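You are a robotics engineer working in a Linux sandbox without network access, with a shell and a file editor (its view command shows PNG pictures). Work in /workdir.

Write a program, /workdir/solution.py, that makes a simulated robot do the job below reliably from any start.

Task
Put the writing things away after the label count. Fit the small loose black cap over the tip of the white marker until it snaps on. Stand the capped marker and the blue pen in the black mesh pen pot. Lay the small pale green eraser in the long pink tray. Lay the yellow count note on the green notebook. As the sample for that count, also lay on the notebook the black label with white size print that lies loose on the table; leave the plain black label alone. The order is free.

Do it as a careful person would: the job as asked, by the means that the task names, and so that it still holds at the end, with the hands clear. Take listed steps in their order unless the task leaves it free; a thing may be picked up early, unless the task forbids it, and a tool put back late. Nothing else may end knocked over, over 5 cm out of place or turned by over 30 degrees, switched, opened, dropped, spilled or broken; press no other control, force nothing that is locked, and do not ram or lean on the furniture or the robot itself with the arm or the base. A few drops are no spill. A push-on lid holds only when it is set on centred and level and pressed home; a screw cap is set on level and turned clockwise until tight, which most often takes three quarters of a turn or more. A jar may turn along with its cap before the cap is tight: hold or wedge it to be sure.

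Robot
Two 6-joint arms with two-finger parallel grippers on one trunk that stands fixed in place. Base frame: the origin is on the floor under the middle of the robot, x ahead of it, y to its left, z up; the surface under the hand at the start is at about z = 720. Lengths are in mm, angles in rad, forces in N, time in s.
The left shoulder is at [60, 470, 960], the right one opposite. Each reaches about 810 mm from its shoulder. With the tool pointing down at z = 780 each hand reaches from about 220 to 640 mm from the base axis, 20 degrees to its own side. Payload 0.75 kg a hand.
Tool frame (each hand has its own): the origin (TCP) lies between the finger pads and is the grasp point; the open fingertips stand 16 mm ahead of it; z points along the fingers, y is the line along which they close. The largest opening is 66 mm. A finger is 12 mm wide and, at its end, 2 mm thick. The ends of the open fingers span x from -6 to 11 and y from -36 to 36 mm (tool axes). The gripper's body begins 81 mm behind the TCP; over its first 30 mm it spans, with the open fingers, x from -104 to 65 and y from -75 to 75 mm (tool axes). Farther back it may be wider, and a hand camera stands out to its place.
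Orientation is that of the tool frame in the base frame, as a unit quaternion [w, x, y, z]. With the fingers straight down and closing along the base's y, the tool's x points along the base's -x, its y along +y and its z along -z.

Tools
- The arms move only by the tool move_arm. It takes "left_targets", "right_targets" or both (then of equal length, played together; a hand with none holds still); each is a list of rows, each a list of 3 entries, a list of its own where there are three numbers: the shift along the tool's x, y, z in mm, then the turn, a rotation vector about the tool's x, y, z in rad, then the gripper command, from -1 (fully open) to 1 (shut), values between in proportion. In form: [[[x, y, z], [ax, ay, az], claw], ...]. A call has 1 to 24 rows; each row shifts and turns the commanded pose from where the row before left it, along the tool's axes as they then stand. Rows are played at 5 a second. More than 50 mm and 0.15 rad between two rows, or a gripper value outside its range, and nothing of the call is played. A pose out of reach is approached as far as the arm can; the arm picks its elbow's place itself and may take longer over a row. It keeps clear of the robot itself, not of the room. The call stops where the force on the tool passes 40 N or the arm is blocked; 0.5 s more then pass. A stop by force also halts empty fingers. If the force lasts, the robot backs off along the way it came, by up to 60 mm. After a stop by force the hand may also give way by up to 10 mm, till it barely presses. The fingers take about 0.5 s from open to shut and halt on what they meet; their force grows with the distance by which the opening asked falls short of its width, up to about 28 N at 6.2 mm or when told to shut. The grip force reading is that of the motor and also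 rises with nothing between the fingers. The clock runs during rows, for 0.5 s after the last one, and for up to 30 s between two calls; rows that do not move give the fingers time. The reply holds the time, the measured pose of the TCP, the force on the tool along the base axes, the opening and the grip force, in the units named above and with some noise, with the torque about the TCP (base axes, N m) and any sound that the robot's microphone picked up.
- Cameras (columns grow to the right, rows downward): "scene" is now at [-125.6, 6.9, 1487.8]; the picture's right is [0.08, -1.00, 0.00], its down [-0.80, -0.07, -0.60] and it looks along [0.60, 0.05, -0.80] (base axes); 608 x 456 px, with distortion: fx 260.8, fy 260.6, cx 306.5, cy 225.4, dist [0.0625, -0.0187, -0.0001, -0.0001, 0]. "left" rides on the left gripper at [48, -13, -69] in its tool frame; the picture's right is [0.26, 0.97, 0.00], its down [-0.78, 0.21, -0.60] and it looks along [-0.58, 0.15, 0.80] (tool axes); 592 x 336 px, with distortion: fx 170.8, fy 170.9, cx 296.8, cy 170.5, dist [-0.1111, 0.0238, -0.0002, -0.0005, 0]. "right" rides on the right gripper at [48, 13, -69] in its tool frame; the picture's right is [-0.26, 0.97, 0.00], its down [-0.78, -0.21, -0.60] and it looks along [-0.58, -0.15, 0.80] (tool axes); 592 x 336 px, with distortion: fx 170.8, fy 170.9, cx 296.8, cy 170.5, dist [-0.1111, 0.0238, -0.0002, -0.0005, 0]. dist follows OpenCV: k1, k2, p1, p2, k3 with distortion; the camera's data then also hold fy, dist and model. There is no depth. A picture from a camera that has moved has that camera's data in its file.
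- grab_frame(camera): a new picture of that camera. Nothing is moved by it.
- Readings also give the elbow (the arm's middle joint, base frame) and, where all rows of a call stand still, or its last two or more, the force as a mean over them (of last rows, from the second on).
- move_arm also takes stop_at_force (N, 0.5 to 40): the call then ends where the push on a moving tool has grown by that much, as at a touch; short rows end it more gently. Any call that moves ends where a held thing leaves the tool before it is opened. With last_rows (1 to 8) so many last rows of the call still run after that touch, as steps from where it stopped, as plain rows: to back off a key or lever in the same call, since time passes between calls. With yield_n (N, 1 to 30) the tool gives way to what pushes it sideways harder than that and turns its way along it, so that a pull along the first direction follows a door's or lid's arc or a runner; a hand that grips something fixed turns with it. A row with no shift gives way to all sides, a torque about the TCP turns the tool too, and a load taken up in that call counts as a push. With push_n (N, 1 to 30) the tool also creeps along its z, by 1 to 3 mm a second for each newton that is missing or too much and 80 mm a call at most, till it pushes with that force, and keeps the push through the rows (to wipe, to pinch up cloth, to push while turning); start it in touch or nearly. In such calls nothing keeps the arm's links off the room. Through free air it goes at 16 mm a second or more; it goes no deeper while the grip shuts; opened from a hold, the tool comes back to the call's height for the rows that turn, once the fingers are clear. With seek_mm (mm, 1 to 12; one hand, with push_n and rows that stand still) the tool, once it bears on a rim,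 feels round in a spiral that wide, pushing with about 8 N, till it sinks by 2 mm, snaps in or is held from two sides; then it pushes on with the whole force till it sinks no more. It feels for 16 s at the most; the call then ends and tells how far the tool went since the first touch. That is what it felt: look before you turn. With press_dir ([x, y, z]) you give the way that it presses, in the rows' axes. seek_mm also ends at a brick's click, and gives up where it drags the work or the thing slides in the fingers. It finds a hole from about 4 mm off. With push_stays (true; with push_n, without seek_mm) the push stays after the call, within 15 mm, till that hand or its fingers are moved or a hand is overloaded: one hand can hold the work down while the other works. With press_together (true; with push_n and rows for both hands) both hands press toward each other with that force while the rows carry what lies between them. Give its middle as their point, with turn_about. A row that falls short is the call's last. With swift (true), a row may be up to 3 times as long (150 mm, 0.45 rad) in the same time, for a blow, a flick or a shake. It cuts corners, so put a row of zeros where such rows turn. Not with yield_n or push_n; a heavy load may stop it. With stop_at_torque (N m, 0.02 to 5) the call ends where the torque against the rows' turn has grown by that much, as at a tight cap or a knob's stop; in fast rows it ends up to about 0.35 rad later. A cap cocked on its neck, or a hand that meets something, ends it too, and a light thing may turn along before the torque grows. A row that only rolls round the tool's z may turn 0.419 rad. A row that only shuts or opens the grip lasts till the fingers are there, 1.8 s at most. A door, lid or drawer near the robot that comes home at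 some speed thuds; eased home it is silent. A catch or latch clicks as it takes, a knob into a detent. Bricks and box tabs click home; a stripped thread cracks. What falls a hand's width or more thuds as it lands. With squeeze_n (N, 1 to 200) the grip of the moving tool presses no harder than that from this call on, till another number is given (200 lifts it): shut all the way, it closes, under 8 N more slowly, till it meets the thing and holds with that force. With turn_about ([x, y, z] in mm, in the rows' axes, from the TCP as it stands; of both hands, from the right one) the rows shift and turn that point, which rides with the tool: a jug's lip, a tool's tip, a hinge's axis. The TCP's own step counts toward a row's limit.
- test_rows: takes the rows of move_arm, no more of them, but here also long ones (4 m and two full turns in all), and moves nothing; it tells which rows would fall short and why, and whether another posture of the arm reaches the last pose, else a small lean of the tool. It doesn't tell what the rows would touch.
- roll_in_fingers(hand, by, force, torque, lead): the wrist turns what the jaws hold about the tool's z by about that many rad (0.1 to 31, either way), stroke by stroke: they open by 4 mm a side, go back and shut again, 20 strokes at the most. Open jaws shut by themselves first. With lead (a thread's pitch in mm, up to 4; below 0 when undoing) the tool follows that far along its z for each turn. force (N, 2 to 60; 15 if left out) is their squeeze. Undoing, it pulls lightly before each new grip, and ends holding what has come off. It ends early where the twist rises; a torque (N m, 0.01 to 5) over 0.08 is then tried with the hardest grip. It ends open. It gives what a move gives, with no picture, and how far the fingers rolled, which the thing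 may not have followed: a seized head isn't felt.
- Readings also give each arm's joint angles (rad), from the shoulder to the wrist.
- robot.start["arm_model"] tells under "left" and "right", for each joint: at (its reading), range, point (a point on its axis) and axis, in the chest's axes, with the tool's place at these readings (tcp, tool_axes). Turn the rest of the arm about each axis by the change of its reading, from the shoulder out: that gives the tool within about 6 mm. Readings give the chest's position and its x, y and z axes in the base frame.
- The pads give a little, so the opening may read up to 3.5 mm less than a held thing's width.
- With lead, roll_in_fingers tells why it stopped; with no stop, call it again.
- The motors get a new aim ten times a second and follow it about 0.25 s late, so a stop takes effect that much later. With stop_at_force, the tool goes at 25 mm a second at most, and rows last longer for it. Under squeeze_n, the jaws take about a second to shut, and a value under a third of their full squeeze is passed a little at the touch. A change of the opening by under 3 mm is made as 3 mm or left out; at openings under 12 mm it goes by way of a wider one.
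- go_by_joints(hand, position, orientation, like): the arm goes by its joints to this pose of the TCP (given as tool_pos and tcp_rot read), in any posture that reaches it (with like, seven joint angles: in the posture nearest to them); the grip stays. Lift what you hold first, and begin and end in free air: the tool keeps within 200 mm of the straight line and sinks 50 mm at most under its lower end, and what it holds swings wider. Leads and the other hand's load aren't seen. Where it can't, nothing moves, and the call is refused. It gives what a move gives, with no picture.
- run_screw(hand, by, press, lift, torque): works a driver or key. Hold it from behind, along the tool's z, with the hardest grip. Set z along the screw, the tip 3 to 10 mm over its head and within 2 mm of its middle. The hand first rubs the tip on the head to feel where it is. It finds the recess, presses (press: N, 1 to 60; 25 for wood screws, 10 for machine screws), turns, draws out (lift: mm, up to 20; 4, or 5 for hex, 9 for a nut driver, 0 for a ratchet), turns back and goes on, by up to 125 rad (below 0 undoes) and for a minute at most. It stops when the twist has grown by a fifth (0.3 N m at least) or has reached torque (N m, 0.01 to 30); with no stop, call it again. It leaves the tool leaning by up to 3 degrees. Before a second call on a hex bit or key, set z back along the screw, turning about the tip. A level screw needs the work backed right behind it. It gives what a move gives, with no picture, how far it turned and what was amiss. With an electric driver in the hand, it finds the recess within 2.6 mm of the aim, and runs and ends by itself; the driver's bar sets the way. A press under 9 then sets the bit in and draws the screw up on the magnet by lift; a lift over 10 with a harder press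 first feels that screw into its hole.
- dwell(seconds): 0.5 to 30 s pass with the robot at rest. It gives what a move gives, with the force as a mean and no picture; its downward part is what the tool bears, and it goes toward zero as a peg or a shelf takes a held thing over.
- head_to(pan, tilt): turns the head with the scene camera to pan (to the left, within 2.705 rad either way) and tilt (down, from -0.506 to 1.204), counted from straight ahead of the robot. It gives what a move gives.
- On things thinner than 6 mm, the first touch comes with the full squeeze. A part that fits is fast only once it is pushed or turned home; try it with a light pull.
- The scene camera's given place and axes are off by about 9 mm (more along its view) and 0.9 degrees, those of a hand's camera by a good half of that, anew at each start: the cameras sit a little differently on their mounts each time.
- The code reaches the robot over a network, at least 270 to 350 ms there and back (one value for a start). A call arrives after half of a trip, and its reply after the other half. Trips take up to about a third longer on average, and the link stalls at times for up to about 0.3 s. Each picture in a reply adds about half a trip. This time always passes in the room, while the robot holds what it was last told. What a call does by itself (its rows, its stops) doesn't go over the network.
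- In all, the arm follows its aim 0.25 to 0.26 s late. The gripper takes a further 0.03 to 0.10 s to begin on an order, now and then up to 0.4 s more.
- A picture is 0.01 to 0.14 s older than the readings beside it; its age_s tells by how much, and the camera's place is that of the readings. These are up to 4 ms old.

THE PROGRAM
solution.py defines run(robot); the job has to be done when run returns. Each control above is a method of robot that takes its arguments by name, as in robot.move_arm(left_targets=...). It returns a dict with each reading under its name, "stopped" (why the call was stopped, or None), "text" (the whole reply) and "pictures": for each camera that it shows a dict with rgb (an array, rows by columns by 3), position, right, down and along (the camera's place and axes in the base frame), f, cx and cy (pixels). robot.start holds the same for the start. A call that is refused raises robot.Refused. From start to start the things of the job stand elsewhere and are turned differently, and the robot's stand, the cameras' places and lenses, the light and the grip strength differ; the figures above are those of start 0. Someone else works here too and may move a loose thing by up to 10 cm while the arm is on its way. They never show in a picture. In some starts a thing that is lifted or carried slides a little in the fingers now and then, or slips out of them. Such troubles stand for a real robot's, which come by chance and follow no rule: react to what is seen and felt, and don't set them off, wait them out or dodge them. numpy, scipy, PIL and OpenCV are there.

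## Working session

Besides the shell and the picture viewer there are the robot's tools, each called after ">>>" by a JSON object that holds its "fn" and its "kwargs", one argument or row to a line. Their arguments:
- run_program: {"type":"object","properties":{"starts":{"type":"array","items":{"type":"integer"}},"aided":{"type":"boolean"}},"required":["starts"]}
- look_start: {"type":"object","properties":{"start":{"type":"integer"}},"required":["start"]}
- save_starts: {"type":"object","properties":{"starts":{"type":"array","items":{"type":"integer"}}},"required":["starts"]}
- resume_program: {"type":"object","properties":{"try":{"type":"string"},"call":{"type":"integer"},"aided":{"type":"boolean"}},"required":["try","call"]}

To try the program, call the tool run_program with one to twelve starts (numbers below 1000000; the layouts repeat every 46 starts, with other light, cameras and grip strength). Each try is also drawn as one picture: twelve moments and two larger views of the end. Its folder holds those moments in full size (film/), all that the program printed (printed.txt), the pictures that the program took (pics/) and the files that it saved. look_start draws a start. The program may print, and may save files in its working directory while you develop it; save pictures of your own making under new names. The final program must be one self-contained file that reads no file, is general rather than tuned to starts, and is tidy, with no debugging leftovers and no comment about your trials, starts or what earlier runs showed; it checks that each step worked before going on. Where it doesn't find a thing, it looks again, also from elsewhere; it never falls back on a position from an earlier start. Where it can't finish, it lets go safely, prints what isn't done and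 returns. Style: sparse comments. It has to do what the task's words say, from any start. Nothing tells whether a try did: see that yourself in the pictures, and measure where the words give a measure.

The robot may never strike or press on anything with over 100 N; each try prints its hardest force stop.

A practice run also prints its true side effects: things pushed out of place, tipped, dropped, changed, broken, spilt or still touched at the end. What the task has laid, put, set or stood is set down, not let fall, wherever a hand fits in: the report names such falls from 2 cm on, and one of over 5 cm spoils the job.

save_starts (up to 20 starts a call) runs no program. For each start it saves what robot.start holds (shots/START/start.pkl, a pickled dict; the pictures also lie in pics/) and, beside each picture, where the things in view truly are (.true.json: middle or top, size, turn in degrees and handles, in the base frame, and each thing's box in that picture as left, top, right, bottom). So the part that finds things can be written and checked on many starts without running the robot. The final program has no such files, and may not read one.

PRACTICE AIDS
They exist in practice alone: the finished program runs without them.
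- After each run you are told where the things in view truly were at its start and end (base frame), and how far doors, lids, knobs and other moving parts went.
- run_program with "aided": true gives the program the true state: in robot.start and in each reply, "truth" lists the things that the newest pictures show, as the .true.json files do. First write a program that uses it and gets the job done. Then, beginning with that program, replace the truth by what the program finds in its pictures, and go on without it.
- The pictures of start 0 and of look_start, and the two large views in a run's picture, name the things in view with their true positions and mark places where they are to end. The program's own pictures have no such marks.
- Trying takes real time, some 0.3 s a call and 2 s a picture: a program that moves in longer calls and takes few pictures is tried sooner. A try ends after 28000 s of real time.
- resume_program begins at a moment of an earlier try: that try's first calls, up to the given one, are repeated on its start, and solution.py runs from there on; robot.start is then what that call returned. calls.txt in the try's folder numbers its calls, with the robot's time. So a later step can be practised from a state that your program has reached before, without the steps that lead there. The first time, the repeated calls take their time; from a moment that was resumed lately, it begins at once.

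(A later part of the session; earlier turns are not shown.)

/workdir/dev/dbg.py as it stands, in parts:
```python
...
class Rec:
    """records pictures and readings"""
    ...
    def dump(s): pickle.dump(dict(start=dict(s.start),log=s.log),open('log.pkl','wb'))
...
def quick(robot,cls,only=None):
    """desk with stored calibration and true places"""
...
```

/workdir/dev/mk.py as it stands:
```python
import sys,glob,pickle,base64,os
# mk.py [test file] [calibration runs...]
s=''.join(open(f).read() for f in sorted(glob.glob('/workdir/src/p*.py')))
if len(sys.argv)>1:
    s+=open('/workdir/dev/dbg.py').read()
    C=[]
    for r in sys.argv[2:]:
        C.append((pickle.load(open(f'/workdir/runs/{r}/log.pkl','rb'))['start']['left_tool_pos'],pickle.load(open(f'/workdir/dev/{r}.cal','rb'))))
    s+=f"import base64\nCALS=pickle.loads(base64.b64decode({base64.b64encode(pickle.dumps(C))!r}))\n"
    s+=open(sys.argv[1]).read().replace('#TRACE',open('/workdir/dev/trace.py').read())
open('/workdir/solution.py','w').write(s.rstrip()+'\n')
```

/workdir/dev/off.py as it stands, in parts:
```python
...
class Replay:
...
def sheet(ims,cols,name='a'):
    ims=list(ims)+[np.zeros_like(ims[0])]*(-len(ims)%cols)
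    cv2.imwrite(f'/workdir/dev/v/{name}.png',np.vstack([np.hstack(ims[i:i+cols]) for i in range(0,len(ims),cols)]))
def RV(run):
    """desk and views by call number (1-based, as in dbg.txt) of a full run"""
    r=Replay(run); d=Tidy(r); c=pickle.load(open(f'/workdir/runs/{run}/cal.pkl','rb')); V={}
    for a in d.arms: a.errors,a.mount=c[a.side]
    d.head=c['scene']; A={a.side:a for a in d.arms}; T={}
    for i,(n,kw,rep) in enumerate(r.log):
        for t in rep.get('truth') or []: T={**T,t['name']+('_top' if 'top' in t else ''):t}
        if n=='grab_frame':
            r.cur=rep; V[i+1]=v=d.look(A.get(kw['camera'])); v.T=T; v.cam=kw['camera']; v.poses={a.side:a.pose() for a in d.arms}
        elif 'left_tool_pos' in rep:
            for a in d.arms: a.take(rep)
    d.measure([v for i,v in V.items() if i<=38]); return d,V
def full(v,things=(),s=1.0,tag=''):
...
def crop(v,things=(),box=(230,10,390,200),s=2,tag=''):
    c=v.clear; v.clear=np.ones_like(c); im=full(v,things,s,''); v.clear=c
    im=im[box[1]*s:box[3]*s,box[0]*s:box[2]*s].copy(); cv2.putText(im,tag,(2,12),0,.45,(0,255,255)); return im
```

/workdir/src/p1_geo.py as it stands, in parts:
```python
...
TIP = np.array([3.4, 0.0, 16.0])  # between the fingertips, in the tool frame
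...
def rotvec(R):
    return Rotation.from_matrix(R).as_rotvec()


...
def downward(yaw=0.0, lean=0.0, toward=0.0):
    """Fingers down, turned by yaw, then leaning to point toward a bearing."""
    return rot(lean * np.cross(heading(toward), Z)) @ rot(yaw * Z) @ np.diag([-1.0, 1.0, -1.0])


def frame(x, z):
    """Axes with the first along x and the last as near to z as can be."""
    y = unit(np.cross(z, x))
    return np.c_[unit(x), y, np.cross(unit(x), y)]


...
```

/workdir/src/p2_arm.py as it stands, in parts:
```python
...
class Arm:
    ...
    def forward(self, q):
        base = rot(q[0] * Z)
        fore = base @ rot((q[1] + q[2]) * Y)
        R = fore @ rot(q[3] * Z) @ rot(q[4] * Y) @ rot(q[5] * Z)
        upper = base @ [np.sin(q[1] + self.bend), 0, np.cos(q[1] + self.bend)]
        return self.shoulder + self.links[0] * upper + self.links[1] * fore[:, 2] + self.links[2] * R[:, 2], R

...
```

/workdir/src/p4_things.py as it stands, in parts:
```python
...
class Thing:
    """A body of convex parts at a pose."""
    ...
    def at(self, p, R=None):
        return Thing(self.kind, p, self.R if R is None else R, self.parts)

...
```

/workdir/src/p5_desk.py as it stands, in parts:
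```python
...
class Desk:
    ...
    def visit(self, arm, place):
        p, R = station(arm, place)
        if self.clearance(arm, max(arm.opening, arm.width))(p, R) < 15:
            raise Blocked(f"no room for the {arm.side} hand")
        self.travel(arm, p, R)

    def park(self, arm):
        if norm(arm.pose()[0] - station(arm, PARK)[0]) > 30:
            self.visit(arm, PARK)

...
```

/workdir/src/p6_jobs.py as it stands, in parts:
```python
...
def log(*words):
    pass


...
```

>>> {"fn": "run_program", "kwargs": {
  "starts": [1,9,16],
  "aided": true
}}

```text
start 1: the program ran to its end; ended at 184 s after 100 calls; force stops 0; side effects: marker is still touched; marker/cap is still touched; picture: runs/016_start1/film.png
truly, at the start (base frame, mm): marker pen middle [414.0, -1.0, 727.0], turned -90.0 degrees; pen middle [254.0, -47.0, 725.0], turned -36.0 degrees; eraser middle [288.0, -375.0, 723.0], turned -33.0 degrees; pen tray top [470.0, -281.0, 724.0], turned 84.0 degrees; count note middle [450.0, 10.0, 720.0], its own corners [[421.0, 23.0, 721.0], [436.0, -18.0, 720.0], [479.0, -3.0, 721.0], [465.0, 38.0, 721.0]], 100% lying open; notebook middle [293.0, 278.0, 726.0], turned -131.0 degrees; lone size label middle [410.0, -100.0, 721.0], its own corners [[396.0, -98.0, 721.0], [401.0, -111.0, 721.0], [424.0, -102.0, 721.0], [419.0, -89.0, 721.0]], 100% lying open; long pink tray middle [470.0, -281.0, 725.0], turned 84.0 degrees; xxxl size label middle [542.0, 132.0, 728.0], its own corners [[548.0, 144.0, 730.0], [536.0, 144.0, 725.0], [535.0, 120.0, 726.0], [548.0, 120.0, 733.0]], 100% lying open; xxxl size label middle [548.0, 124.0, 729.0], its own corners [[544.0, 137.0, 727.0], [557.0, 135.0, 731.0], [553.0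, 111.0, 731.0], [540.0, 113.0, 728.0]], 100% lying open; xxxl size label middle [556.0, 115.0, 727.0], its own corners [[565.0, 126.0, 728.0], [552.0, 128.0, 726.0], [547.0, 105.0, 726.0], [560.0, 102.0, 727.0]], 100% lying open; xxxl size label middle [550.0, 164.0, 729.0], its own corners [[559.0, 174.0, 730.0], [545.0, 177.0, 729.0], [541.0, 153.0, 728.0], [554.0, 151.0, 730.0]], 100% lying open; xxxl size label middle [569.0, 107.0, 730.0], its own corners [[580.0, 117.0, 730.0], [582.0, 103.0, 730.0], [559.0, 98.0, 729.0], [556.0, 112.0, 731.0]], 100% lying open; xxxl size label middle [561.0, 157.0, 732.0], its own corners [[548.0, 155.0, 733.0], [557.0, 144.0, 734.0], [575.0, 160.0, 730.0], [565.0, 171.0, 731.0]], 100% lying open; xxxl size label middle [571.0, 125.0, 730.0], its own corners [[580.0, 136.0, 729.0], [585.0, 123.0, 729.0], [563.0, 115.0, 732.0], [558.0, 128.0, 731.0]], 100% lying open; filled mailing bag middle [570.0, -463.0, 765.0]
truly, at the end (base frame, mm): marker pen middle [323.0, 70.0, 801.0], turned 169.0 degrees; pen pot top [291.0, -198.0, 724.0], turned 174.0 degrees; pen middle [254.0, -47.0, 725.0], turned -36.0 degrees; pen tray top [470.0, -281.0, 724.0], turned 84.0 degrees; count note middle [450.0, 10.0, 721.0], its own corners [[421.0, 23.0, 722.0], [436.0, -18.0, 722.0], [479.0, -3.0, 720.0], [465.0, 39.0, 720.0]], 100% lying open; notebook middle [293.0, 278.0, 726.0], turned -131.0 degrees; lone size label middle [410.0, -100.0, 721.0], its own corners [[396.0, -98.0, 721.0], [401.0, -111.0, 721.0], [424.0, -102.0, 721.0], [419.0, -89.0, 721.0]], 100% lying open; marker cap middle [323.0, 35.0, 845.0], turned 69.0 degrees; pen pot middle [291.0, -198.0, 769.0], turned 174.0 degrees; xxxl size label middle [542.0, 132.0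, 728.0], its own corners [[548.0, 144.0, 730.0], [536.0, 144.0, 725.0], [535.0, 120.0, 726.0], [548.0, 120.0, 733.0]], 100% lying open; xxxl size label middle [548.0, 124.0, 729.0], its own corners [[544.0, 137.0, 727.0], [557.0, 135.0, 731.0], [553.0, 111.0, 731.0], [540.0, 113.0, 728.0]], 100% lying open; xxxl size label middle [549.0, 126.0, 728.0], its own corners [[559.0, 117.0, 730.0], [562.0, 131.0, 730.0], [540.0, 136.0, 725.0], [537.0, 122.0, 725.0]], 100% lying open; xxxl size label middle [556.0, 115.0, 727.0], its own corners [[565.0, 126.0, 728.0], [552.0, 128.0, 726.0], [547.0, 105.0, 726.0], [560.0, 102.0, 727.0]], 100% lying open; xxl size label middle [551.0, 148.0, 727.0], its own corners [[553.0, 134.0, 726.0], [540.0, 140.0, 725.0], [549.0, 162.0, 728.0], [562.0, 156.0, 728.0]], 100% lying open; xxxl size label middle [550.0, 164.0, 729.0], its own corners [[559.0, 174.0, 730.0], [545.0, 177.0, 729.0], [541.0, 153.0, 728.0], [554.0, 151.0, 730.0]], 100% lying open; xxxl size label middle [569.0, 107.0, 730.0], its own corners [[580.0, 117.0, 730.0], [582.0, 103.0, 730.0], [559.0, 98.0, 729.0], [556.0, 112.0, 731.0]], 100% lying open
snapped True

start 9: the program ran to its end; ended at 143 s after 93 calls; force stops 0; side effects: marker is still touched; marker/cap is still touched; picture: runs/016_start9/film.png
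truly, at the start (base frame, mm): marker pen middle [414.0, 49.0, 727.0], turned -90.0 degrees; pen pot top [340.0, -219.0, 724.0], turned 81.0 degrees; pen middle [371.0, 0.0, 725.0], turned 166.0 degrees; eraser middle [291.0, -114.0, 723.0], turned -132.0 degrees; pen tray top [475.0, -235.0, 724.0], turned -90.0 degrees; count note middle [450.0, 60.0, 720.0], its own corners [[421.0, 73.0, 721.0], [436.0, 32.0, 720.0], [479.0, 47.0, 721.0], [465.0, 88.0, 721.0]], 100% lying open; notebook middle [289.0, 330.0, 726.0], turned -113.0 degrees; lone size label middle [410.0, -50.0, 721.0], its own corners [[396.0, -48.0, 721.0], [401.0, -61.0, 721.0], [424.0, -52.0, 721.0], [419.0, -39.0, 721.0]], 100% lying open; pen pot middle [340.0, -219.0, 769.0], turned 81.0 degrees; marker cap middle [289.0, -80.0, 736.0], turned -90.0 degrees; xxxl size label middle [542.0, 182.0, 728.0], its own corners [[548.0, 194.0, 730.0], [536.0, 193.0, 725.0], [535.0, 170.0, 726.0], [548.0, 170.0, 733.0]], 100% lying open; xxxl size label middle [555.0, 236.0, 730.0], its own corners [[559.0, 222.0, 731.0], [568.0, 232.0, 733.0], [552.0, 249.0, 728.0], [542.0, 239.0, 728.0]], 100% lying open; xxxl size label middle [569.0, 157.0, 730.0], its own corners [[580.0, 166.0, 730.0], [582.0, 153.0, 730.0], [559.0, 148.0, 729.0], [556.0, 162.0, 731.0]], 100% lying open; square number 8 tub middle [600.0, 206.0, 756.0], turned -90.0 degrees; xxxl size label middle [581.0, 184.0, 730.0], its own corners [[581.0, 198.0, 729.0], [593.0, 191.0, 728.0], [580.0, 170.0, 731.0], [568.0, 178.0, 732.0]], 100% lying open; xxxl size label middle [585.0, 236.0, 731.0], its own corners [[571.0, 237.0, 731.0], [579.0, 249.0, 732.0], [599.0, 235.0, 731.0], [591.0, 224.0, 730.0]], 100% lying open
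truly, at the end (base frame, mm): marker pen middle [329.0, 68.0, 806.0], turned 162.0 degrees; pen pot top [340.0, -219.0, 724.0], turned 81.0 degrees; pen middle [371.0, 0.0, 725.0], turned 166.0 degrees; eraser middle [291.0, -114.0, 723.0], turned -132.0 degrees; pen tray top [475.0, -235.0, 724.0], turned -90.0 degrees; count note middle [450.0, 61.0, 721.0], its own corners [[422.0, 75.0, 722.0], [435.0, 33.0, 722.0], [479.0, 47.0, 720.0], [465.0, 89.0, 720.0]], 100% lying open; notebook middle [289.0, 330.0, 726.0], turned -113.0 degrees; lone size label middle [410.0, -50.0, 721.0], its own corners [[396.0, -48.0, 721.0], [401.0, -61.0, 721.0], [424.0, -52.0, 721.0], [419.0, -39.0, 721.0]], 100% lying open; marker cap middle [328.0, 27.0, 845.0], turned -33.0 degrees; tape tag middle [533.0, -40.0, 721.0], turned -72.0 degrees; pen pot middle [340.0, -219.0, 769.0], turned 81.0 degrees; stray blank label middle [602.0, -8.0, 721.0], its own corners [[590.0, -15.0, 721.0], [602.0, -22.0, 721.0], [614.0, 0.0, 721.0], [601.0, 6.0, 721.0]], 100% lying open; square number 8 tub middle [600.0, 206.0, 756.0], turned -90.0 degrees; long pink tray middle [475.0, -235.0, 725.0], turned -90.0 degrees; number 7 tub middle [678.0, -84.0, 742.0], turned -101.0 degrees; clear plastic bag middle [704.0, 48.0, 752.0]
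snapped True

start 16: the program ran to its end; ended at 71 s after 31 calls; force stops 0; side effects: none; picture: runs/016_start16/film.png
truly, at the start (base frame, mm): marker pen middle [414.0, -51.0, 727.0], turned -90.0 degrees; pen pot top [382.0, -324.0, 724.0], turned -95.0 degrees; pen middle [247.0, -59.0, 725.0], turned 179.0 degrees; eraser middle [349.0, -405.0, 723.0], turned 104.0 degrees; pen tray top [475.0, -335.0, 724.0], turned -90.0 degrees; count note middle [450.0, -40.0, 720.0], its own corners [[421.0, -27.0, 721.0], [436.0, -68.0, 720.0], [479.0, -53.0, 721.0], [465.0, -12.0, 721.0]], 100% lying open; notebook middle [353.0, 130.0, 726.0], turned -13.0 degrees; lone size label middle [410.0, -150.0, 721.0], its own corners [[396.0, -148.0, 721.0], [401.0, -161.0, 721.0], [424.0, -152.0, 721.0], [419.0, -139.0, 721.0]], 100% lying open; pen pot middle [382.0, -324.0, 769.0], turned -95.0 degrees; marker cap middle [289.0, -180.0, 736.0], turned -90.0 degrees; long pink tray middle [475.0, -335.0, 725.0], turned -90.0 degrees; tape tag middle [533.0, -140.0, 721.0], turned -72.0 degrees; filled mailing bag middle [570.0, -513.0, 765.0]; xxxl size label middle [542.0, 82.0, 728.0], its own corners [[548.0, 94.0, 730.0], [536.0, 93.0, 725.0], [535.0, 70.0, 726.0], [548.0, 70.0, 733.0]], 100% lying open; square number 8 tub middle [600.0, 106.0, 756.0], turned -90.0 degrees
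truly, at the end (base frame, mm): marker pen middle [306.0, -6.0, 727.0], turned -90.0 degrees; pen pot top [382.0, -324.0, 724.0], turned -95.0 degrees; pen middle [247.0, -59.0, 725.0], turned 179.0 degrees; eraser middle [349.0, -405.0, 723.0], turned 104.0 degrees; pen tray top [475.0, -335.0, 724.0], turned -90.0 degrees; count note middle [450.0, -40.0, 721.0], its own corners [[421.0, -27.0, 722.0], [436.0, -68.0, 722.0], [479.0, -53.0, 720.0], [465.0, -12.0, 720.0]], 100% lying open; notebook middle [353.0, 130.0, 726.0], turned -13.0 degrees; lone size label middle [410.0, -150.0, 721.0], its own corners [[396.0, -148.0, 721.0], [401.0, -161.0, 721.0], [424.0, -152.0, 721.0], [419.0, -139.0, 721.0]], 100% lying open; marker cap middle [289.0, -180.0, 736.0], turned -90.0 degrees; xxxl size label middle [542.0, 82.0, 728.0], its own corners [[548.0, 94.0, 730.0], [536.0, 93.0, 725.0], [535.0, 70.0, 726.0], [548.0, 70.0, 733.0]], 100% lying open; tape tag middle [533.0, -140.0, 721.0], turned -72.0 degrees; xxxl size label middle [569.0, 57.0, 730.0], its own corners [[580.0, 66.0, 730.0], [582.0, 53.0, 730.0], [559.0, 48.0, 729.0], [556.0, 62.0, 731.0]], 100% lying open; xxxl size label middle [566.0, 94.0, 729.0], its own corners [[574.0, 83.0, 728.0], [580.0, 95.0, 728.0], [559.0, 105.0, 730.0], [553.0, 93.0, 731.0]], 100% lying open; xxxl size label middle [561.0, 107.0, 732.0], its own corners [[548.0, 105.0, 733.0], [557.0, 94.0, 734.0], [575.0, 110.0, 730.0], [565.0, 121.0, 731.0]], 100% lying open; xxxl size label middle [555.0, 136.0, 730.0], its own corners [[559.0, 122.0, 731.0], [568.0, 132.0, 733.0], [552.0, 149.0, 728.0], [542.0, 139.0, 728.0]], 100% lying open; pen pot middle [382.0, -324.0, 769.0], turned -95.0 degrees
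TROUBLE the left arm stopped: out of reach
```

```bash
cd /workdir && for s in 1 9; do grep -E "OFF|sight|heard|picked|STOP" runs/016_start$s/dbg.txt | sed 's/ marker \[.*//; s/ cap \[.*//; s/  */ /g' | cut -c1-130; done; grep -E " J " runs/016_start1/dbg.txt | head -14; tail -5 runs/016_start16/dbg.txt | cut -c1-200
```

```text
[12|30] picked right p [408.4 -4.4 752.8] lean 11 w 11.9 g 30.5 F [ 8.4 13.5 -7.3]
[36|80] picked left p [382.2 47.9 756.2] lean 2 w 11.9 g 29.7 F [ 11.4 -17.3 -9. ]
[47|108] picked right p [ 298.7 -134.7 769.3] lean 17 w 14.4 g 30.8 F [-0.3 -1.5 -9.8]
[52|0] sight left 0.86 in hand [-17.4 0.1 -2.3] [0.987, -0.014, -0.161]
[58|0] sight left 0.64 in hand [-18.3 0.5 0.7] [0.992, -0.006, -0.125]
[58|0] sight right 0.64 in hand [0.6 0. 1.4] [-0.292, -0.001, -0.956]
[63|144] OFF before [73.2 -0.4 0.5] [-0.7 -0.7] [-1. 8.8 -9.6] [5.7 1.9 1.7]
[65|0] sight left 0.65 in hand [-18.2 0.9 1.3] [0.992, -0.01, -0.13]
[65|0] sight right 0.61 in hand [ 1.2 -0.5 0.2] [-0.269, 0.025, -0.963]
[65|0] OFF seen [74.2 -2.1 -0.9] [-1.1 1.6] [-1. 8.9 -9.6] [5.7 1.9 1.7]
[70|152] OFF before [70.6 -1. -0.2] [-0.5 -0.5] [-1. 8.9 -9.6] [ 1.7 -0.7 -2.7]
[72|0] sight left 0.66 in hand [-18.1 0.9 1.5] [0.991, -0.011, -0.135]
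[72|0] sight right 0.68 in hand [ 1.3 -0.4 0.1] [-0.274, 0.018, -0.962]
[72|0] OFF seen [70.7 -1.6 0.2] [-0.4 -0.6] [-1. 8.9 -9.6] [ 1.7 -0.7 -2.7]
[74|157] OFF in 67.0 [68.3 -1.6 -4.1] [-0.3 0.4] [ 0.3 0.7 -2.9] [8.9 6.7 4.6] [ 0.9 -0.4 -0. ] False
[75|158] OFF s 67.0 [66.7 -0.1 0.2] [-0.8 -0.6] [ 0.1 0.7 -2.7] [5.8 5.6 3.4] [ 0.9 -0.4 -0. ] False
[76|159] OFF in 64.0 [63.3 -1. -0.5] [-0.7 -0.1] [-0. 1. -2.1] [9.7 8.4 7. ] [ 0.8 -0.4 -0.2] False
[76|159] OFF s 64.0 [63.3 -1. -0.5] [-0.7 -0.1] [-0. 1. -2.1] [9.7 8.4 7. ] [ 0.8 -0.4 -0.2] False
[79|162] OFF in 61.0 [59.9 -1.2 -1.1] [-0.4 0. ] [ 0.9 1.1 -2.7] [6.9 4. 2.9] [ 0.7 -0.4 -0.4] False
[80|163] OFF s 61.0 [59.4 0.1 -1.3] [-0.9 -0.1] [ 0.5 1.9 -2.4] [7.1 9. 5. ] [ 0.7 -0.4 -0.5] False
[81|165] OFF in 58.0 [57.7 0.4 -0.4] [-1. -0.] [ 1.8 1.7 -1.8] [9.2 8.4 7. ] [ 0.7 -0.3 -0.5] False
[82|166] OFF s 58.0 [57. 0. 0.3] [-0.9 -0.2] [ 0.8 -0.4 -2. ] [7.8 6.6 5. ] [ 0.7 -0.3 -0.6] False
[85|169] OFF in 55.0 [53.4 0.7 -0.6] [-0.8 -0.2] [ 1.1 1. -2.1] [10.4 9.2 6.9] [ 0.8 -0.3 -0.5] False
[85|169] OFF s 55.0 [53.4 0.7 -0.6] [-0.8 -0.2] [ 1.1 1. -2.1] [10.4 9.2 6.9] [ 0.8 -0.3 -0.5] False
[86|170] OFF in 52.0 [50.3 -0.7 -0.8] [-0.8 -0.1] [ 0.5 1.2 -1.9] [11.5 8.6 6.3] [ 0.8 -0.3 -0.5] False
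[89|173] OFF in 49.0 [49.5 0.5 -1.9] [-0.4 0.5] [ 0.2 -0. -2.6] [ 3.6 -2. -2.5] [ 1.9 0.3 -0.8] False
[90|174] OFF in 46.0 [46. 0.3 0.1] [-0.7 0. ] [ 0.6 0.1 -1.4] [ 8.9 11.8 6.5] [ 1.8 0.3 -0.9] False
[93|177] OFF in 43.0 [42.8 1.2 -0.3] [-0.8 -0.1] [ 0.8 0.3 -1.9] [10.3 8.2 5.9] [ 1.2 0. -0.9] False
[94|178] OFF in 40.0 [40.4 0.5 -0.5] [-0.9 -0.2] [-0.2 1.1 -1.7] [11.4 8.4 6.2] [ 1. -0. -1.2] False
[97|181] OFF in 37.0 [40.7 0.3 -0.8] [-0.7 -0.1] [-1.6 -1. -3.7] [16.3 10.2 6.9] [ 2.9 2.4 -2.4] False
[98|183] OFF push 4 [39.5 0.9 -1.3] [-0.7 0. ] [-6.7 -1.9 0.2] [10.9 -0.8 -3.6] True
[18|37] picked left p [426.3 44.7 759.7] lean 22 w 11.9 g 33.1 F [ 14.2 -20.5 -9.3]
[35|70] picked right p [281.8 -74.2 768.7] lean 0 w 14.0 g 33.0 F [-0.3 -1.3 -9. ]
[40|0] sight left 0.84 in hand [-10.8 0. -7.9] [0.961, -0.007, 0.275]
[45|0] sight left 0.65 in hand [-10.7 -0. -7.5] [0.959, -0.005, 0.285]
[45|0] sight right 0.82 in hand [-0.5 -0.2 -1.4] [-0.05, 0.005, -0.999]
[52|103] OFF before [70.4 0.3 -0.5] [-0.1 0. ] [-0.6 4.1 -4.6] [4.5 2.3 0.6]
[54|0] sight left 0.71 in hand [-9.5 0.2 -4.8] [0.94, 0.002, 0.342]
[54|0] sight right 0.82 in hand [-0.8 0.1 -1.9] [-0.011, -0.013, -1.0]
[54|0] OFF seen [68.6 -0.9 -7.8] [ 1.9 -2. ] [-0.9 4.1 -4.6] [4.5 2.3 0.3]
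[59|110] OFF before [70. 1.1 -1.5] [-0.2 0.9] [-0.9 4.1 -4.6] [ 1. 0.6 -5. ]
[61|0] sight left 0.73 in hand [-9.5 0.2 -4.8] [0.94, 0.002, 0.341]
[61|0] sight right 0.85 in hand [-1. 0.1 -1.7] [-0.025, -0.022, -0.999]
[61|0] OFF seen [70.1 0.7 -1.8] [-1.1 1.4] [-0.9 4.1 -4.6] [ 1. 0.6 -5. ]
[63|114] OFF in 67.0 [67.2 0.5 -0.4] [ 0.3 -0. ] [ 1.4 0.4 -2. ] [9.7 5.7 4.2] [-0.2 -1. 0.1] False
[63|114] OFF s 67.0 [67.2 0.5 -0.4] [ 0.3 -0. ] [ 1.4 0.4 -2. ] [9.7 5.7 4.2] [-0.2 -1. 0.1] False
[64|116] OFF in 64.0 [63.9 1.1 0.6] [ 0.2 -0.1] [ 0.2 0.3 -1.6] [10.1 6.5 4.1] [-0.2 -1. -0. ] False
[66|118] OFF s 64.0 [64.1 -0.9 1.3] [ 0.6 -0.7] [ 1.4 0.7 -1.7] [8.7 5.2 4.3] [-0.3 -1. -0.1] False
[69|120] OFF in 61.0 [60.1 -0.6 -2.2] [0.3 0.1] [ 0.7 0.9 -2.4] [8.3 4.3 2.8] [-0.3 -1. -0.1] False
[71|123] OFF s 61.0 [59. 0.6 0.8] [-0. -0.8] [ 0.5 1.9 -1.2] [8.6 5.2 4.9] [-0.4 -1.2 -0. ] False
[72|124] OFF in 58.0 [57. 0.8 -2.1] [-0.1 0.2] [ 0.7 1.3 -0. ] [5.5 2.2 0.3] [-0.4 -1.2 -0. ] False
[74|126] OFF s 58.0 [57. -0.5 -0.5] [ 0.2 -0.2] [ 1.8 0.1 -1.2] [ 4.4 0.8 -1.4] [-0.5 -1.2 -0.1] False
[77|128] OFF in 55.0 [54.1 0.5 -0.7] [ 0. -0.1] [ 1.5 2. -0.8] [10.6 5.9 5.8] [-0.5 -1.2 -0.2] False
[77|128] OFF s 55.0 [54.1 0.5 -0.7] [ 0. -0.1] [ 1.5 2. -0.8] [10.6 5.9 5.8] [-0.5 -1.2 -0.2] False
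[78|130] OFF in 52.0 [52.5 1.2 -0.4] [-0. -0.1] [ 0.5 0.7 -1. ] [9.9 5.2 3.5] [-0.5 -1.2 -0.2] False
[81|132] OFF in 49.0 [47.6 0.3 -1.4] [0.1 0.1] [ 0.3 0.6 -1.7] [11. 5.1 4.2] [-0.5 -1.2 -0.3] False
[82|133] OFF in 46.0 [46.2 -0.1 -0.2] [0.3 0. ] [ 0.2 -0.4 0. ] [10.2 7.9 5.4] [-0.1 -0.9 -0.3] False
[85|135] OFF in 43.0 [42.5 -0. 0.1] [ 0.1 -0.1] [ 0.6 -0.1 -0.7] [10.8 7.4 4.5] [-0.1 -0.9 -0.4] False
[86|136] OFF in 40.0 [39.9 0.1 -0.6] [0.1 0. ] [ 0.2 0.3 -1.6] [10.9 4.8 4.3] [-0.1 -0.9 -0.4] False
[89|139] OFF in 37.0 [39.1 -0. -1.2] [0.4 0.1] [-2.4 0.4 -4.1] [15.2 8.4 6.3] [ 1.9 0.7 -1.3] False
[90|140] OFF push 4 [39.1 0.2 -0.7] [ 0.6 -0.1] [-6.5 0.5 -2.7] [14.1 5.7 3.3] False
[91|142] OFF push 7 [38. 0.3 -0.5] [0. 0.2] [-9.6 1.2 -5.3] [14. -0.9 -2.2] True
[62|143] J [0, 0, 0, -11, 4, 16] [0, 0, 0, -25, 14, 26] [0, 2, -5, -23, 10, 37] [1, 6, -2, 15, 8, -6]
[63|144] J [2, 0, 0, 4, -5, -10] [2, 0, 0, 5, -9, -6] [2, 0, 0, 2, -5, -9] [1, 6, -2, 18, 4, -3]
[66|147] J [13, 1, -8, -38, -14, 47] [13, 5, -19, -38, -6, 41] [14, 0, -12, -35, -4, 38] [1, 10, -10, 13, 3, 3]
[67|148] J [0, 0, 0, -13, -8, 18] [0, 0, 0, -13, -8, 18] [1, 1, -3, -13, -9, 23] [0, 8, -6, 12, 4, -2]
[68|150] J [0, 0, 0, -6, 2, 2] [0, 0, 0, -6, 6, 2] [1, 0, 0, -1, 0, 2] [-1, 8, -6, 7, 10, -2]
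[69|151] J [0, 0, 0, -6, 0, 1] [0, 0, 0, -6, 0, 1] [0, 1, -1, -4, 0, 0] [-1, 7, -5, 6, 10, 0]
[70|152] J [0, 0, 0, -3, 2, 3] [0, 0, 0, -3, 2, 3] [0, 0, 0, -2, 0, -2] [-1, 7, -5, 4, 12, 4]
[73|155] J [-3, -1, 8, 22, 2, -18] [-5, 2, 0, 37, 1, -27] [-3, 0, 0, 21, 5, -14] [-3, 8, -5, 18, 10, -7]
[74|157] J [3, 11, 1, 4, -8, -7] [7, 11, -7, 4, -14, -7] [3, 9, -7, 4, -7, -10] [1, 10, -5, 18, 3, -4]
[75|158] J [0, 6, 0, -8, 7, 10] [0, 6, 0, -21, 13, 18] [1, 4, -1, -16, 5, 19] [0, 12, -5, 13, 11, -5]
[76|159] J [0, 7, 2, 20, -7, -20] [0, 9, -7, 25, -14, -19] [1, 10, -2, 19, -7, -14] [0, 11, -9, 19, 4, -10]
[79|162] J [5, 5, -1, 2, -5, -5] [6, 9, -4, 5, -7, -2] [5, 7, -4, 2, -8, -6] [1, 12, -10, 18, 6, -3]
[80|163] J [0, 0, 0, -3, 6, 3] [0, 0, 0, -8, 11, 1] [1, 4, -6, -3, 9, 6] [1, 9, -4, 14, 8, -8]
[81|165] J [-1, 2, 4, 6, -7, -9] [0, 8, -6, 11, 0, -4] [0, 5, -1, 5, 0, -6] [0, 11, -8, 20, 8, -6]
[25|51] set right p [287.5  -5.7 781.2] lean 2 w 23.4 g 0.0 F [ 9.6 19.4 -7.4]
[25|51] pick left marker
[30|0]  refind 1.13 marker [300.   -8.7 726.5] yaw -0 up 0 m 0.92 true [306.0, -6.0, 727.0]
[31|70]   STOP left out of reach
[31|70]  !! pick Trouble the left arm stopped: out of reach
```

```bash
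cd /workdir/dev && sed -i 's/    d.measure(\[v for i,v in V.items() if i<=38\]); return d,V/    if c["scene"]: d.measure([v for i,v in V.items() if i<=38])\n    return d,V/' off.py && cat > x.py <<'E'
from off import *
d,V=RV('016_start1'); d9,V9=RV('016_start9')
def held(d,v,a,kind,p,ax):
    t=Thing(kind,p,frame(ax,Y)); P,R=v.hands[a]; return t.at(P+R@t.p,R@t.R)
ims=[]
for dd,W,L,m,c in((d9,V9,(44,45,60,61),([-9.5,.2,-4.8],[.94,.002,.341]),([-1,.1,-1.7],[-.025,-.022,-1])),(d,V,(57,58,71,72),([-18.1,.9,1.5],[.991,-.011,-.135]),([1.3,-.4,.1],[-.274,.018,-.962]))):
    for i in L:
        v=W[i]; ims.append(crop(v,[held(dd,v,dd.left,'marker',*m),held(dd,v,dd.right,'cap',*c)],(250,0,410,190),tag=f'{i} {v.cam}'))
sheet(ims,4)
E
python3 x.py; grep -n -A3 -B1 "out of reach" ../runs/016_start16/calls.txt | cut -c1-300 | head; python3 - <<'E'
from off import *
r=Replay('016_start16'); n,kw,rep=r.log[30]; print(rep['text'][:900]); print(len(kw['left_targets']))
E
```

```text
time: 70.3
left_tool_pos: [312.3, -11.0, 774.4]
left_tcp_rot: [0.01, 0.984, -0.008, 0.178]
left_force: [-3.3, 6.4, 3.6]
left_wrist_torque: [-0.08, -0.1, -0.06]
left_grip_width: 33.8
left_grasp_force: 0.1
left_joint angles: [1.206, 0.808, 0.0, 1.335, -0.424, 0.888, -1.702]
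left_elbow: [151.9, 229.1, 1124.1]
left hand out of reach, approached as far as the arm can: row 1 (row 1: the arm would meet the robot's body; short by 3.0 mm and 0.0 rad)
right_tool_pos: [255.5, -460.2, 985.6]
right_tcp_rot: [0.049, 0.019, 0.998, 0.03]
right_force: [6.2, -1.0, -0.2]
right_wrist_torque: [0.09, 0.08, 0.0]
right_grip_width: 23.4
right_grasp_force: 0.2
right_joint angles: [-0.01, -0.593, 0.0, 2.358, 0.063, 1.279, 0.012]
right_elbow: [-57.9, -469.1, 1241.8]
left joints allow a turn about the tool's z of: [0.0, 0.0]
chest position: [-0.1, -0.0, 960.0]
chest axes: [[1.0, 0.0, 0.0], [0.0, 1.0, 0.0], [0.0, 0.0
4
```

View /workdir/dev/v/a.png

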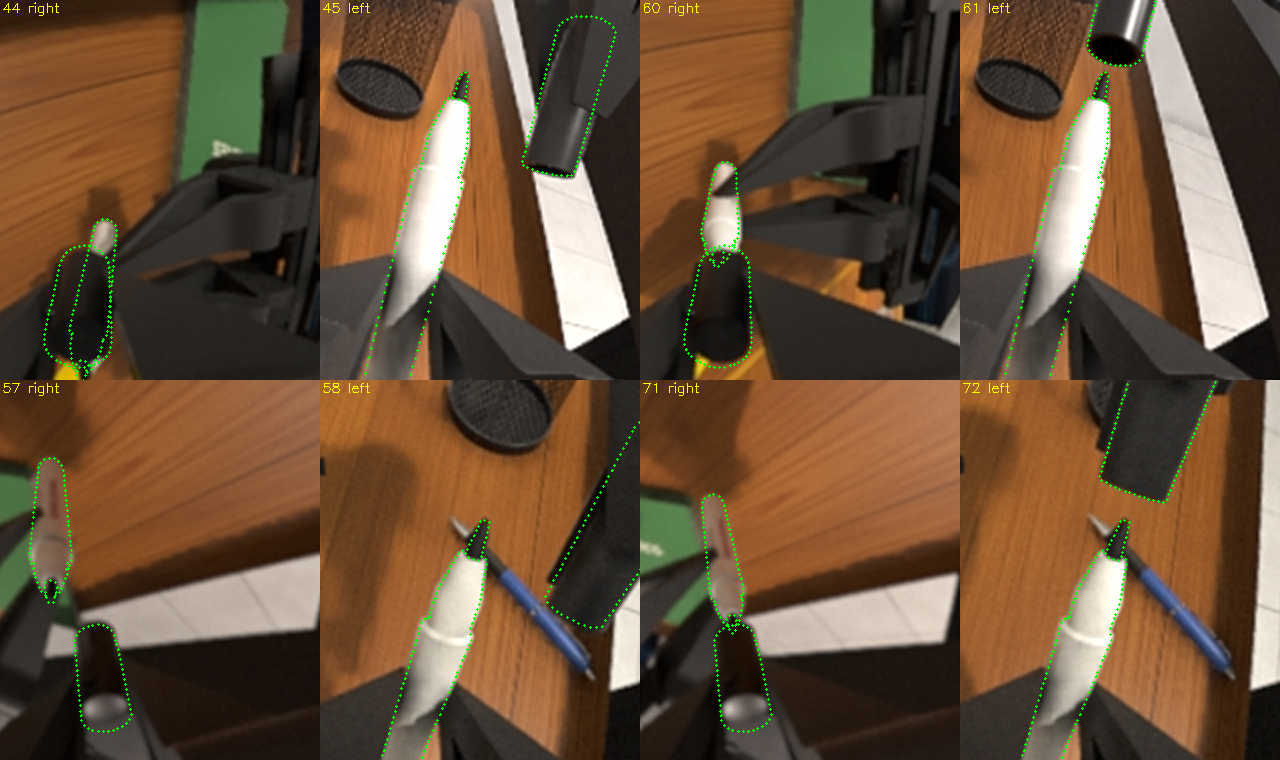

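```bash
cd /workdir && cat > dev/t.py <<'E'
import re
def run(robot):
    d=quick(Rec(robot),Tidy); a=d.left
    d.park(d.right); d.visit(a,(360,150,900,0,0,0))
    out=[]
    for y,z in((100,724),(100,765),(250,724),(100,830)):
      for yaw in(0,90,180,-90,135,45):
        for lean in(0,20,-20):
            R=downward(np.radians(yaw-(1 if yaw==180 else 0)*0),np.radians(lean),0); p=np.array([380.,y,z])
            p0,R0=a.forward(a.aim)
            rows=[[(R0.T@(p-R@TIP-p0)).tolist(),rotvec(R0.T@R).tolist(),0],[(R.T@[-300,0,0]).tolist(),[0,0,0],0]]
            t=robot.test_rows(left_targets=rows)['text']; out.append((y,z,yaw,lean,t))
    pickle.dump(out,open('out.pkl','wb')); print(out[0][-1][:600])
E
python3 dev/mk.py dev/t.py 005_start{0,1,4,9,11,16}
```

```text
(no output)
```

>>> {"fn": "run_program", "kwargs": {
  "starts": [11],
  "aided": true
}}

```text
start 11: the program ran to its end; ended at 34 s after 74 calls; force stops 0; side effects: none; picture: runs/017_start11/film.png
truly, at the start (base frame, mm): marker pen middle [464.0, -51.0, 727.0], turned -90.0 degrees; pen pot top [289.0, -277.0, 724.0], turned 14.0 degrees; pen middle [368.0, -130.0, 725.0], turned -7.0 degrees; eraser middle [279.0, -431.0, 723.0], turned -145.0 degrees; pen tray top [526.0, -335.0, 724.0], turned -90.0 degrees; count note middle [500.0, -40.0, 720.0], its own corners [[471.0, -27.0, 721.0], [486.0, -68.0, 720.0], [529.0, -53.0, 721.0], [515.0, -12.0, 721.0]], 100% lying open; notebook middle [425.0, 212.0, 726.0], turned 10.0 degrees; lone size label middle [460.0, -150.0, 721.0], its own corners [[446.0, -148.0, 721.0], [451.0, -161.0, 721.0], [474.0, -152.0, 721.0], [469.0, -139.0, 721.0]], 100% lying open; pen pot middle [289.0, -277.0, 769.0], turned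 14.0 degrees; long pink tray middle [526.0, -335.0, 725.0], turned -90.0 degrees; marker cap middle [339.0, -180.0, 736.0], turned -90.0 degrees; filled mailing bag middle [620.0, -513.0, 765.0]; tape tag middle [583.0, -140.0, 721.0], turned -72.0 degrees; xxxl size label middle [592.0, 82.0, 728.0], its own corners [[598.0, 94.0, 730.0], [586.0, 94.0, 725.0], [585.0, 70.0, 726.0], [598.0, 70.0, 733.0]], 100% lying open; xxxl size label middle [598.0, 74.0, 729.0], its own corners [[594.0, 87.0, 727.0], [607.0, 85.0, 731.0], [603.0, 61.0, 731.0], [590.0, 63.0, 728.0]], 100% lying open; xxxl size label middle [606.0, 65.0, 727.0], its own corners [[615.0, 76.0, 728.0], [602.0, 78.0, 726.0], [597.0, 55.0, 726.0], [610.0, 52.0, 727.0]], 100% lying open
truly, at the end (base frame, mm): marker pen middle [464.0, -51.0, 727.0], turned -90.0 degrees; pen pot top [289.0, -277.0, 724.0], turned 14.0 degrees; pen middle [368.0, -130.0, 725.0], turned -7.0 degrees; eraser middle [279.0, -431.0, 723.0], turned -145.0 degrees; pen tray top [526.0, -335.0, 724.0], turned -90.0 degrees; count note middle [500.0, -40.0, 720.0], its own corners [[471.0, -27.0, 721.0], [486.0, -68.0, 720.0], [529.0, -53.0, 721.0], [515.0, -12.0, 721.0]], 100% lying open; notebook middle [425.0, 212.0, 726.0], turned 10.0 degrees; lone size label middle [460.0, -150.0, 721.0], its own corners [[446.0, -148.0, 721.0], [451.0, -161.0, 721.0], [474.0, -152.0, 721.0], [469.0, -139.0, 721.0]], 100% lying open; pen pot middle [289.0, -277.0, 769.0], turned 14.0 degrees; xxxl size label middle [592.0, 82.0, 728.0], its own corners [[598.0, 94.0, 730.0], [586.0, 94.0, 725.0], [585.0, 70.0, 726.0], [598.0, 70.0, 733.0]], 100% lying open; square number 8 tub middle [649.0, 107.0, 756.0], turned -90.0 degrees; xxxl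 size label middle [655.0, 96.0, 730.0], its own corners [[647.0, 86.0, 729.0], [642.0, 99.0, 728.0], [664.0, 107.0, 731.0], [669.0, 94.0, 733.0]], 100% lying open; xxxl size label middle [657.0, 57.0, 732.0], its own corners [[662.0, 70.0, 735.0], [671.0, 59.0, 733.0], [652.0, 45.0, 730.0], [643.0, 56.0, 731.0]], 100% lying open; marker cap middle [339.0, -180.0, 736.0], turned -90.0 degrees; long pink tray middle [526.0, -335.0, 725.0], turned -90.0 degrees; count slip middle [450.0, -700.0, 720.0], its own corners [[439.0, -692.0, 721.0], [444.0, -713.0, 721.0], [461.0, -708.0, 721.0], [456.0, -687.0, 721.0]], 100% lying open
left hand would fall short: row 2 (row 2: the arm would meet the robot's body; short by 156.0 mm and 0.0 rad; no clear posture reaches the last pose from here)
```

```bash
cd /workdir && wc -l src/* dev/*.py && ls runs | tail -30
```

```text
   195 src/p1_geo.py
   291 src/p2_arm.py
   165 src/p3_calib.py
   213 src/p4_things.py
   237 src/p5_desk.py
   614 src/p6_jobs.py
   112 dev/ba0.py
    33 dev/base0.py
    40 dev/base1.py
    17 dev/cal1.py
    10 dev/common.py
    40 dev/dbg.py
    24 dev/ev.py
    50 dev/fake.py
    56 dev/fing0.py
    25 dev/fit0.py
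    24 dev/fr.py
    12 dev/fr2.py
    10 dev/full.py
    45 dev/geo.py
    11 dev/mk.py
    19 dev/mont.py
    80 dev/off.py
    13 dev/t.py
    33 dev/trace.py
     9 dev/x.py
  2378 total
003_start0
004_start0
004_start2
005_start0
005_start1
005_start11
005_start16
005_start4
005_start9
006_start0
007_start0
008_start0
009_start0
010_start0
011_start0
012_start1
013_start11
013_start16
013_start4
013_start9
014_start0
014_start1
015_start1
015_start9
016_start1
016_start16
016_start9
017_start11
```

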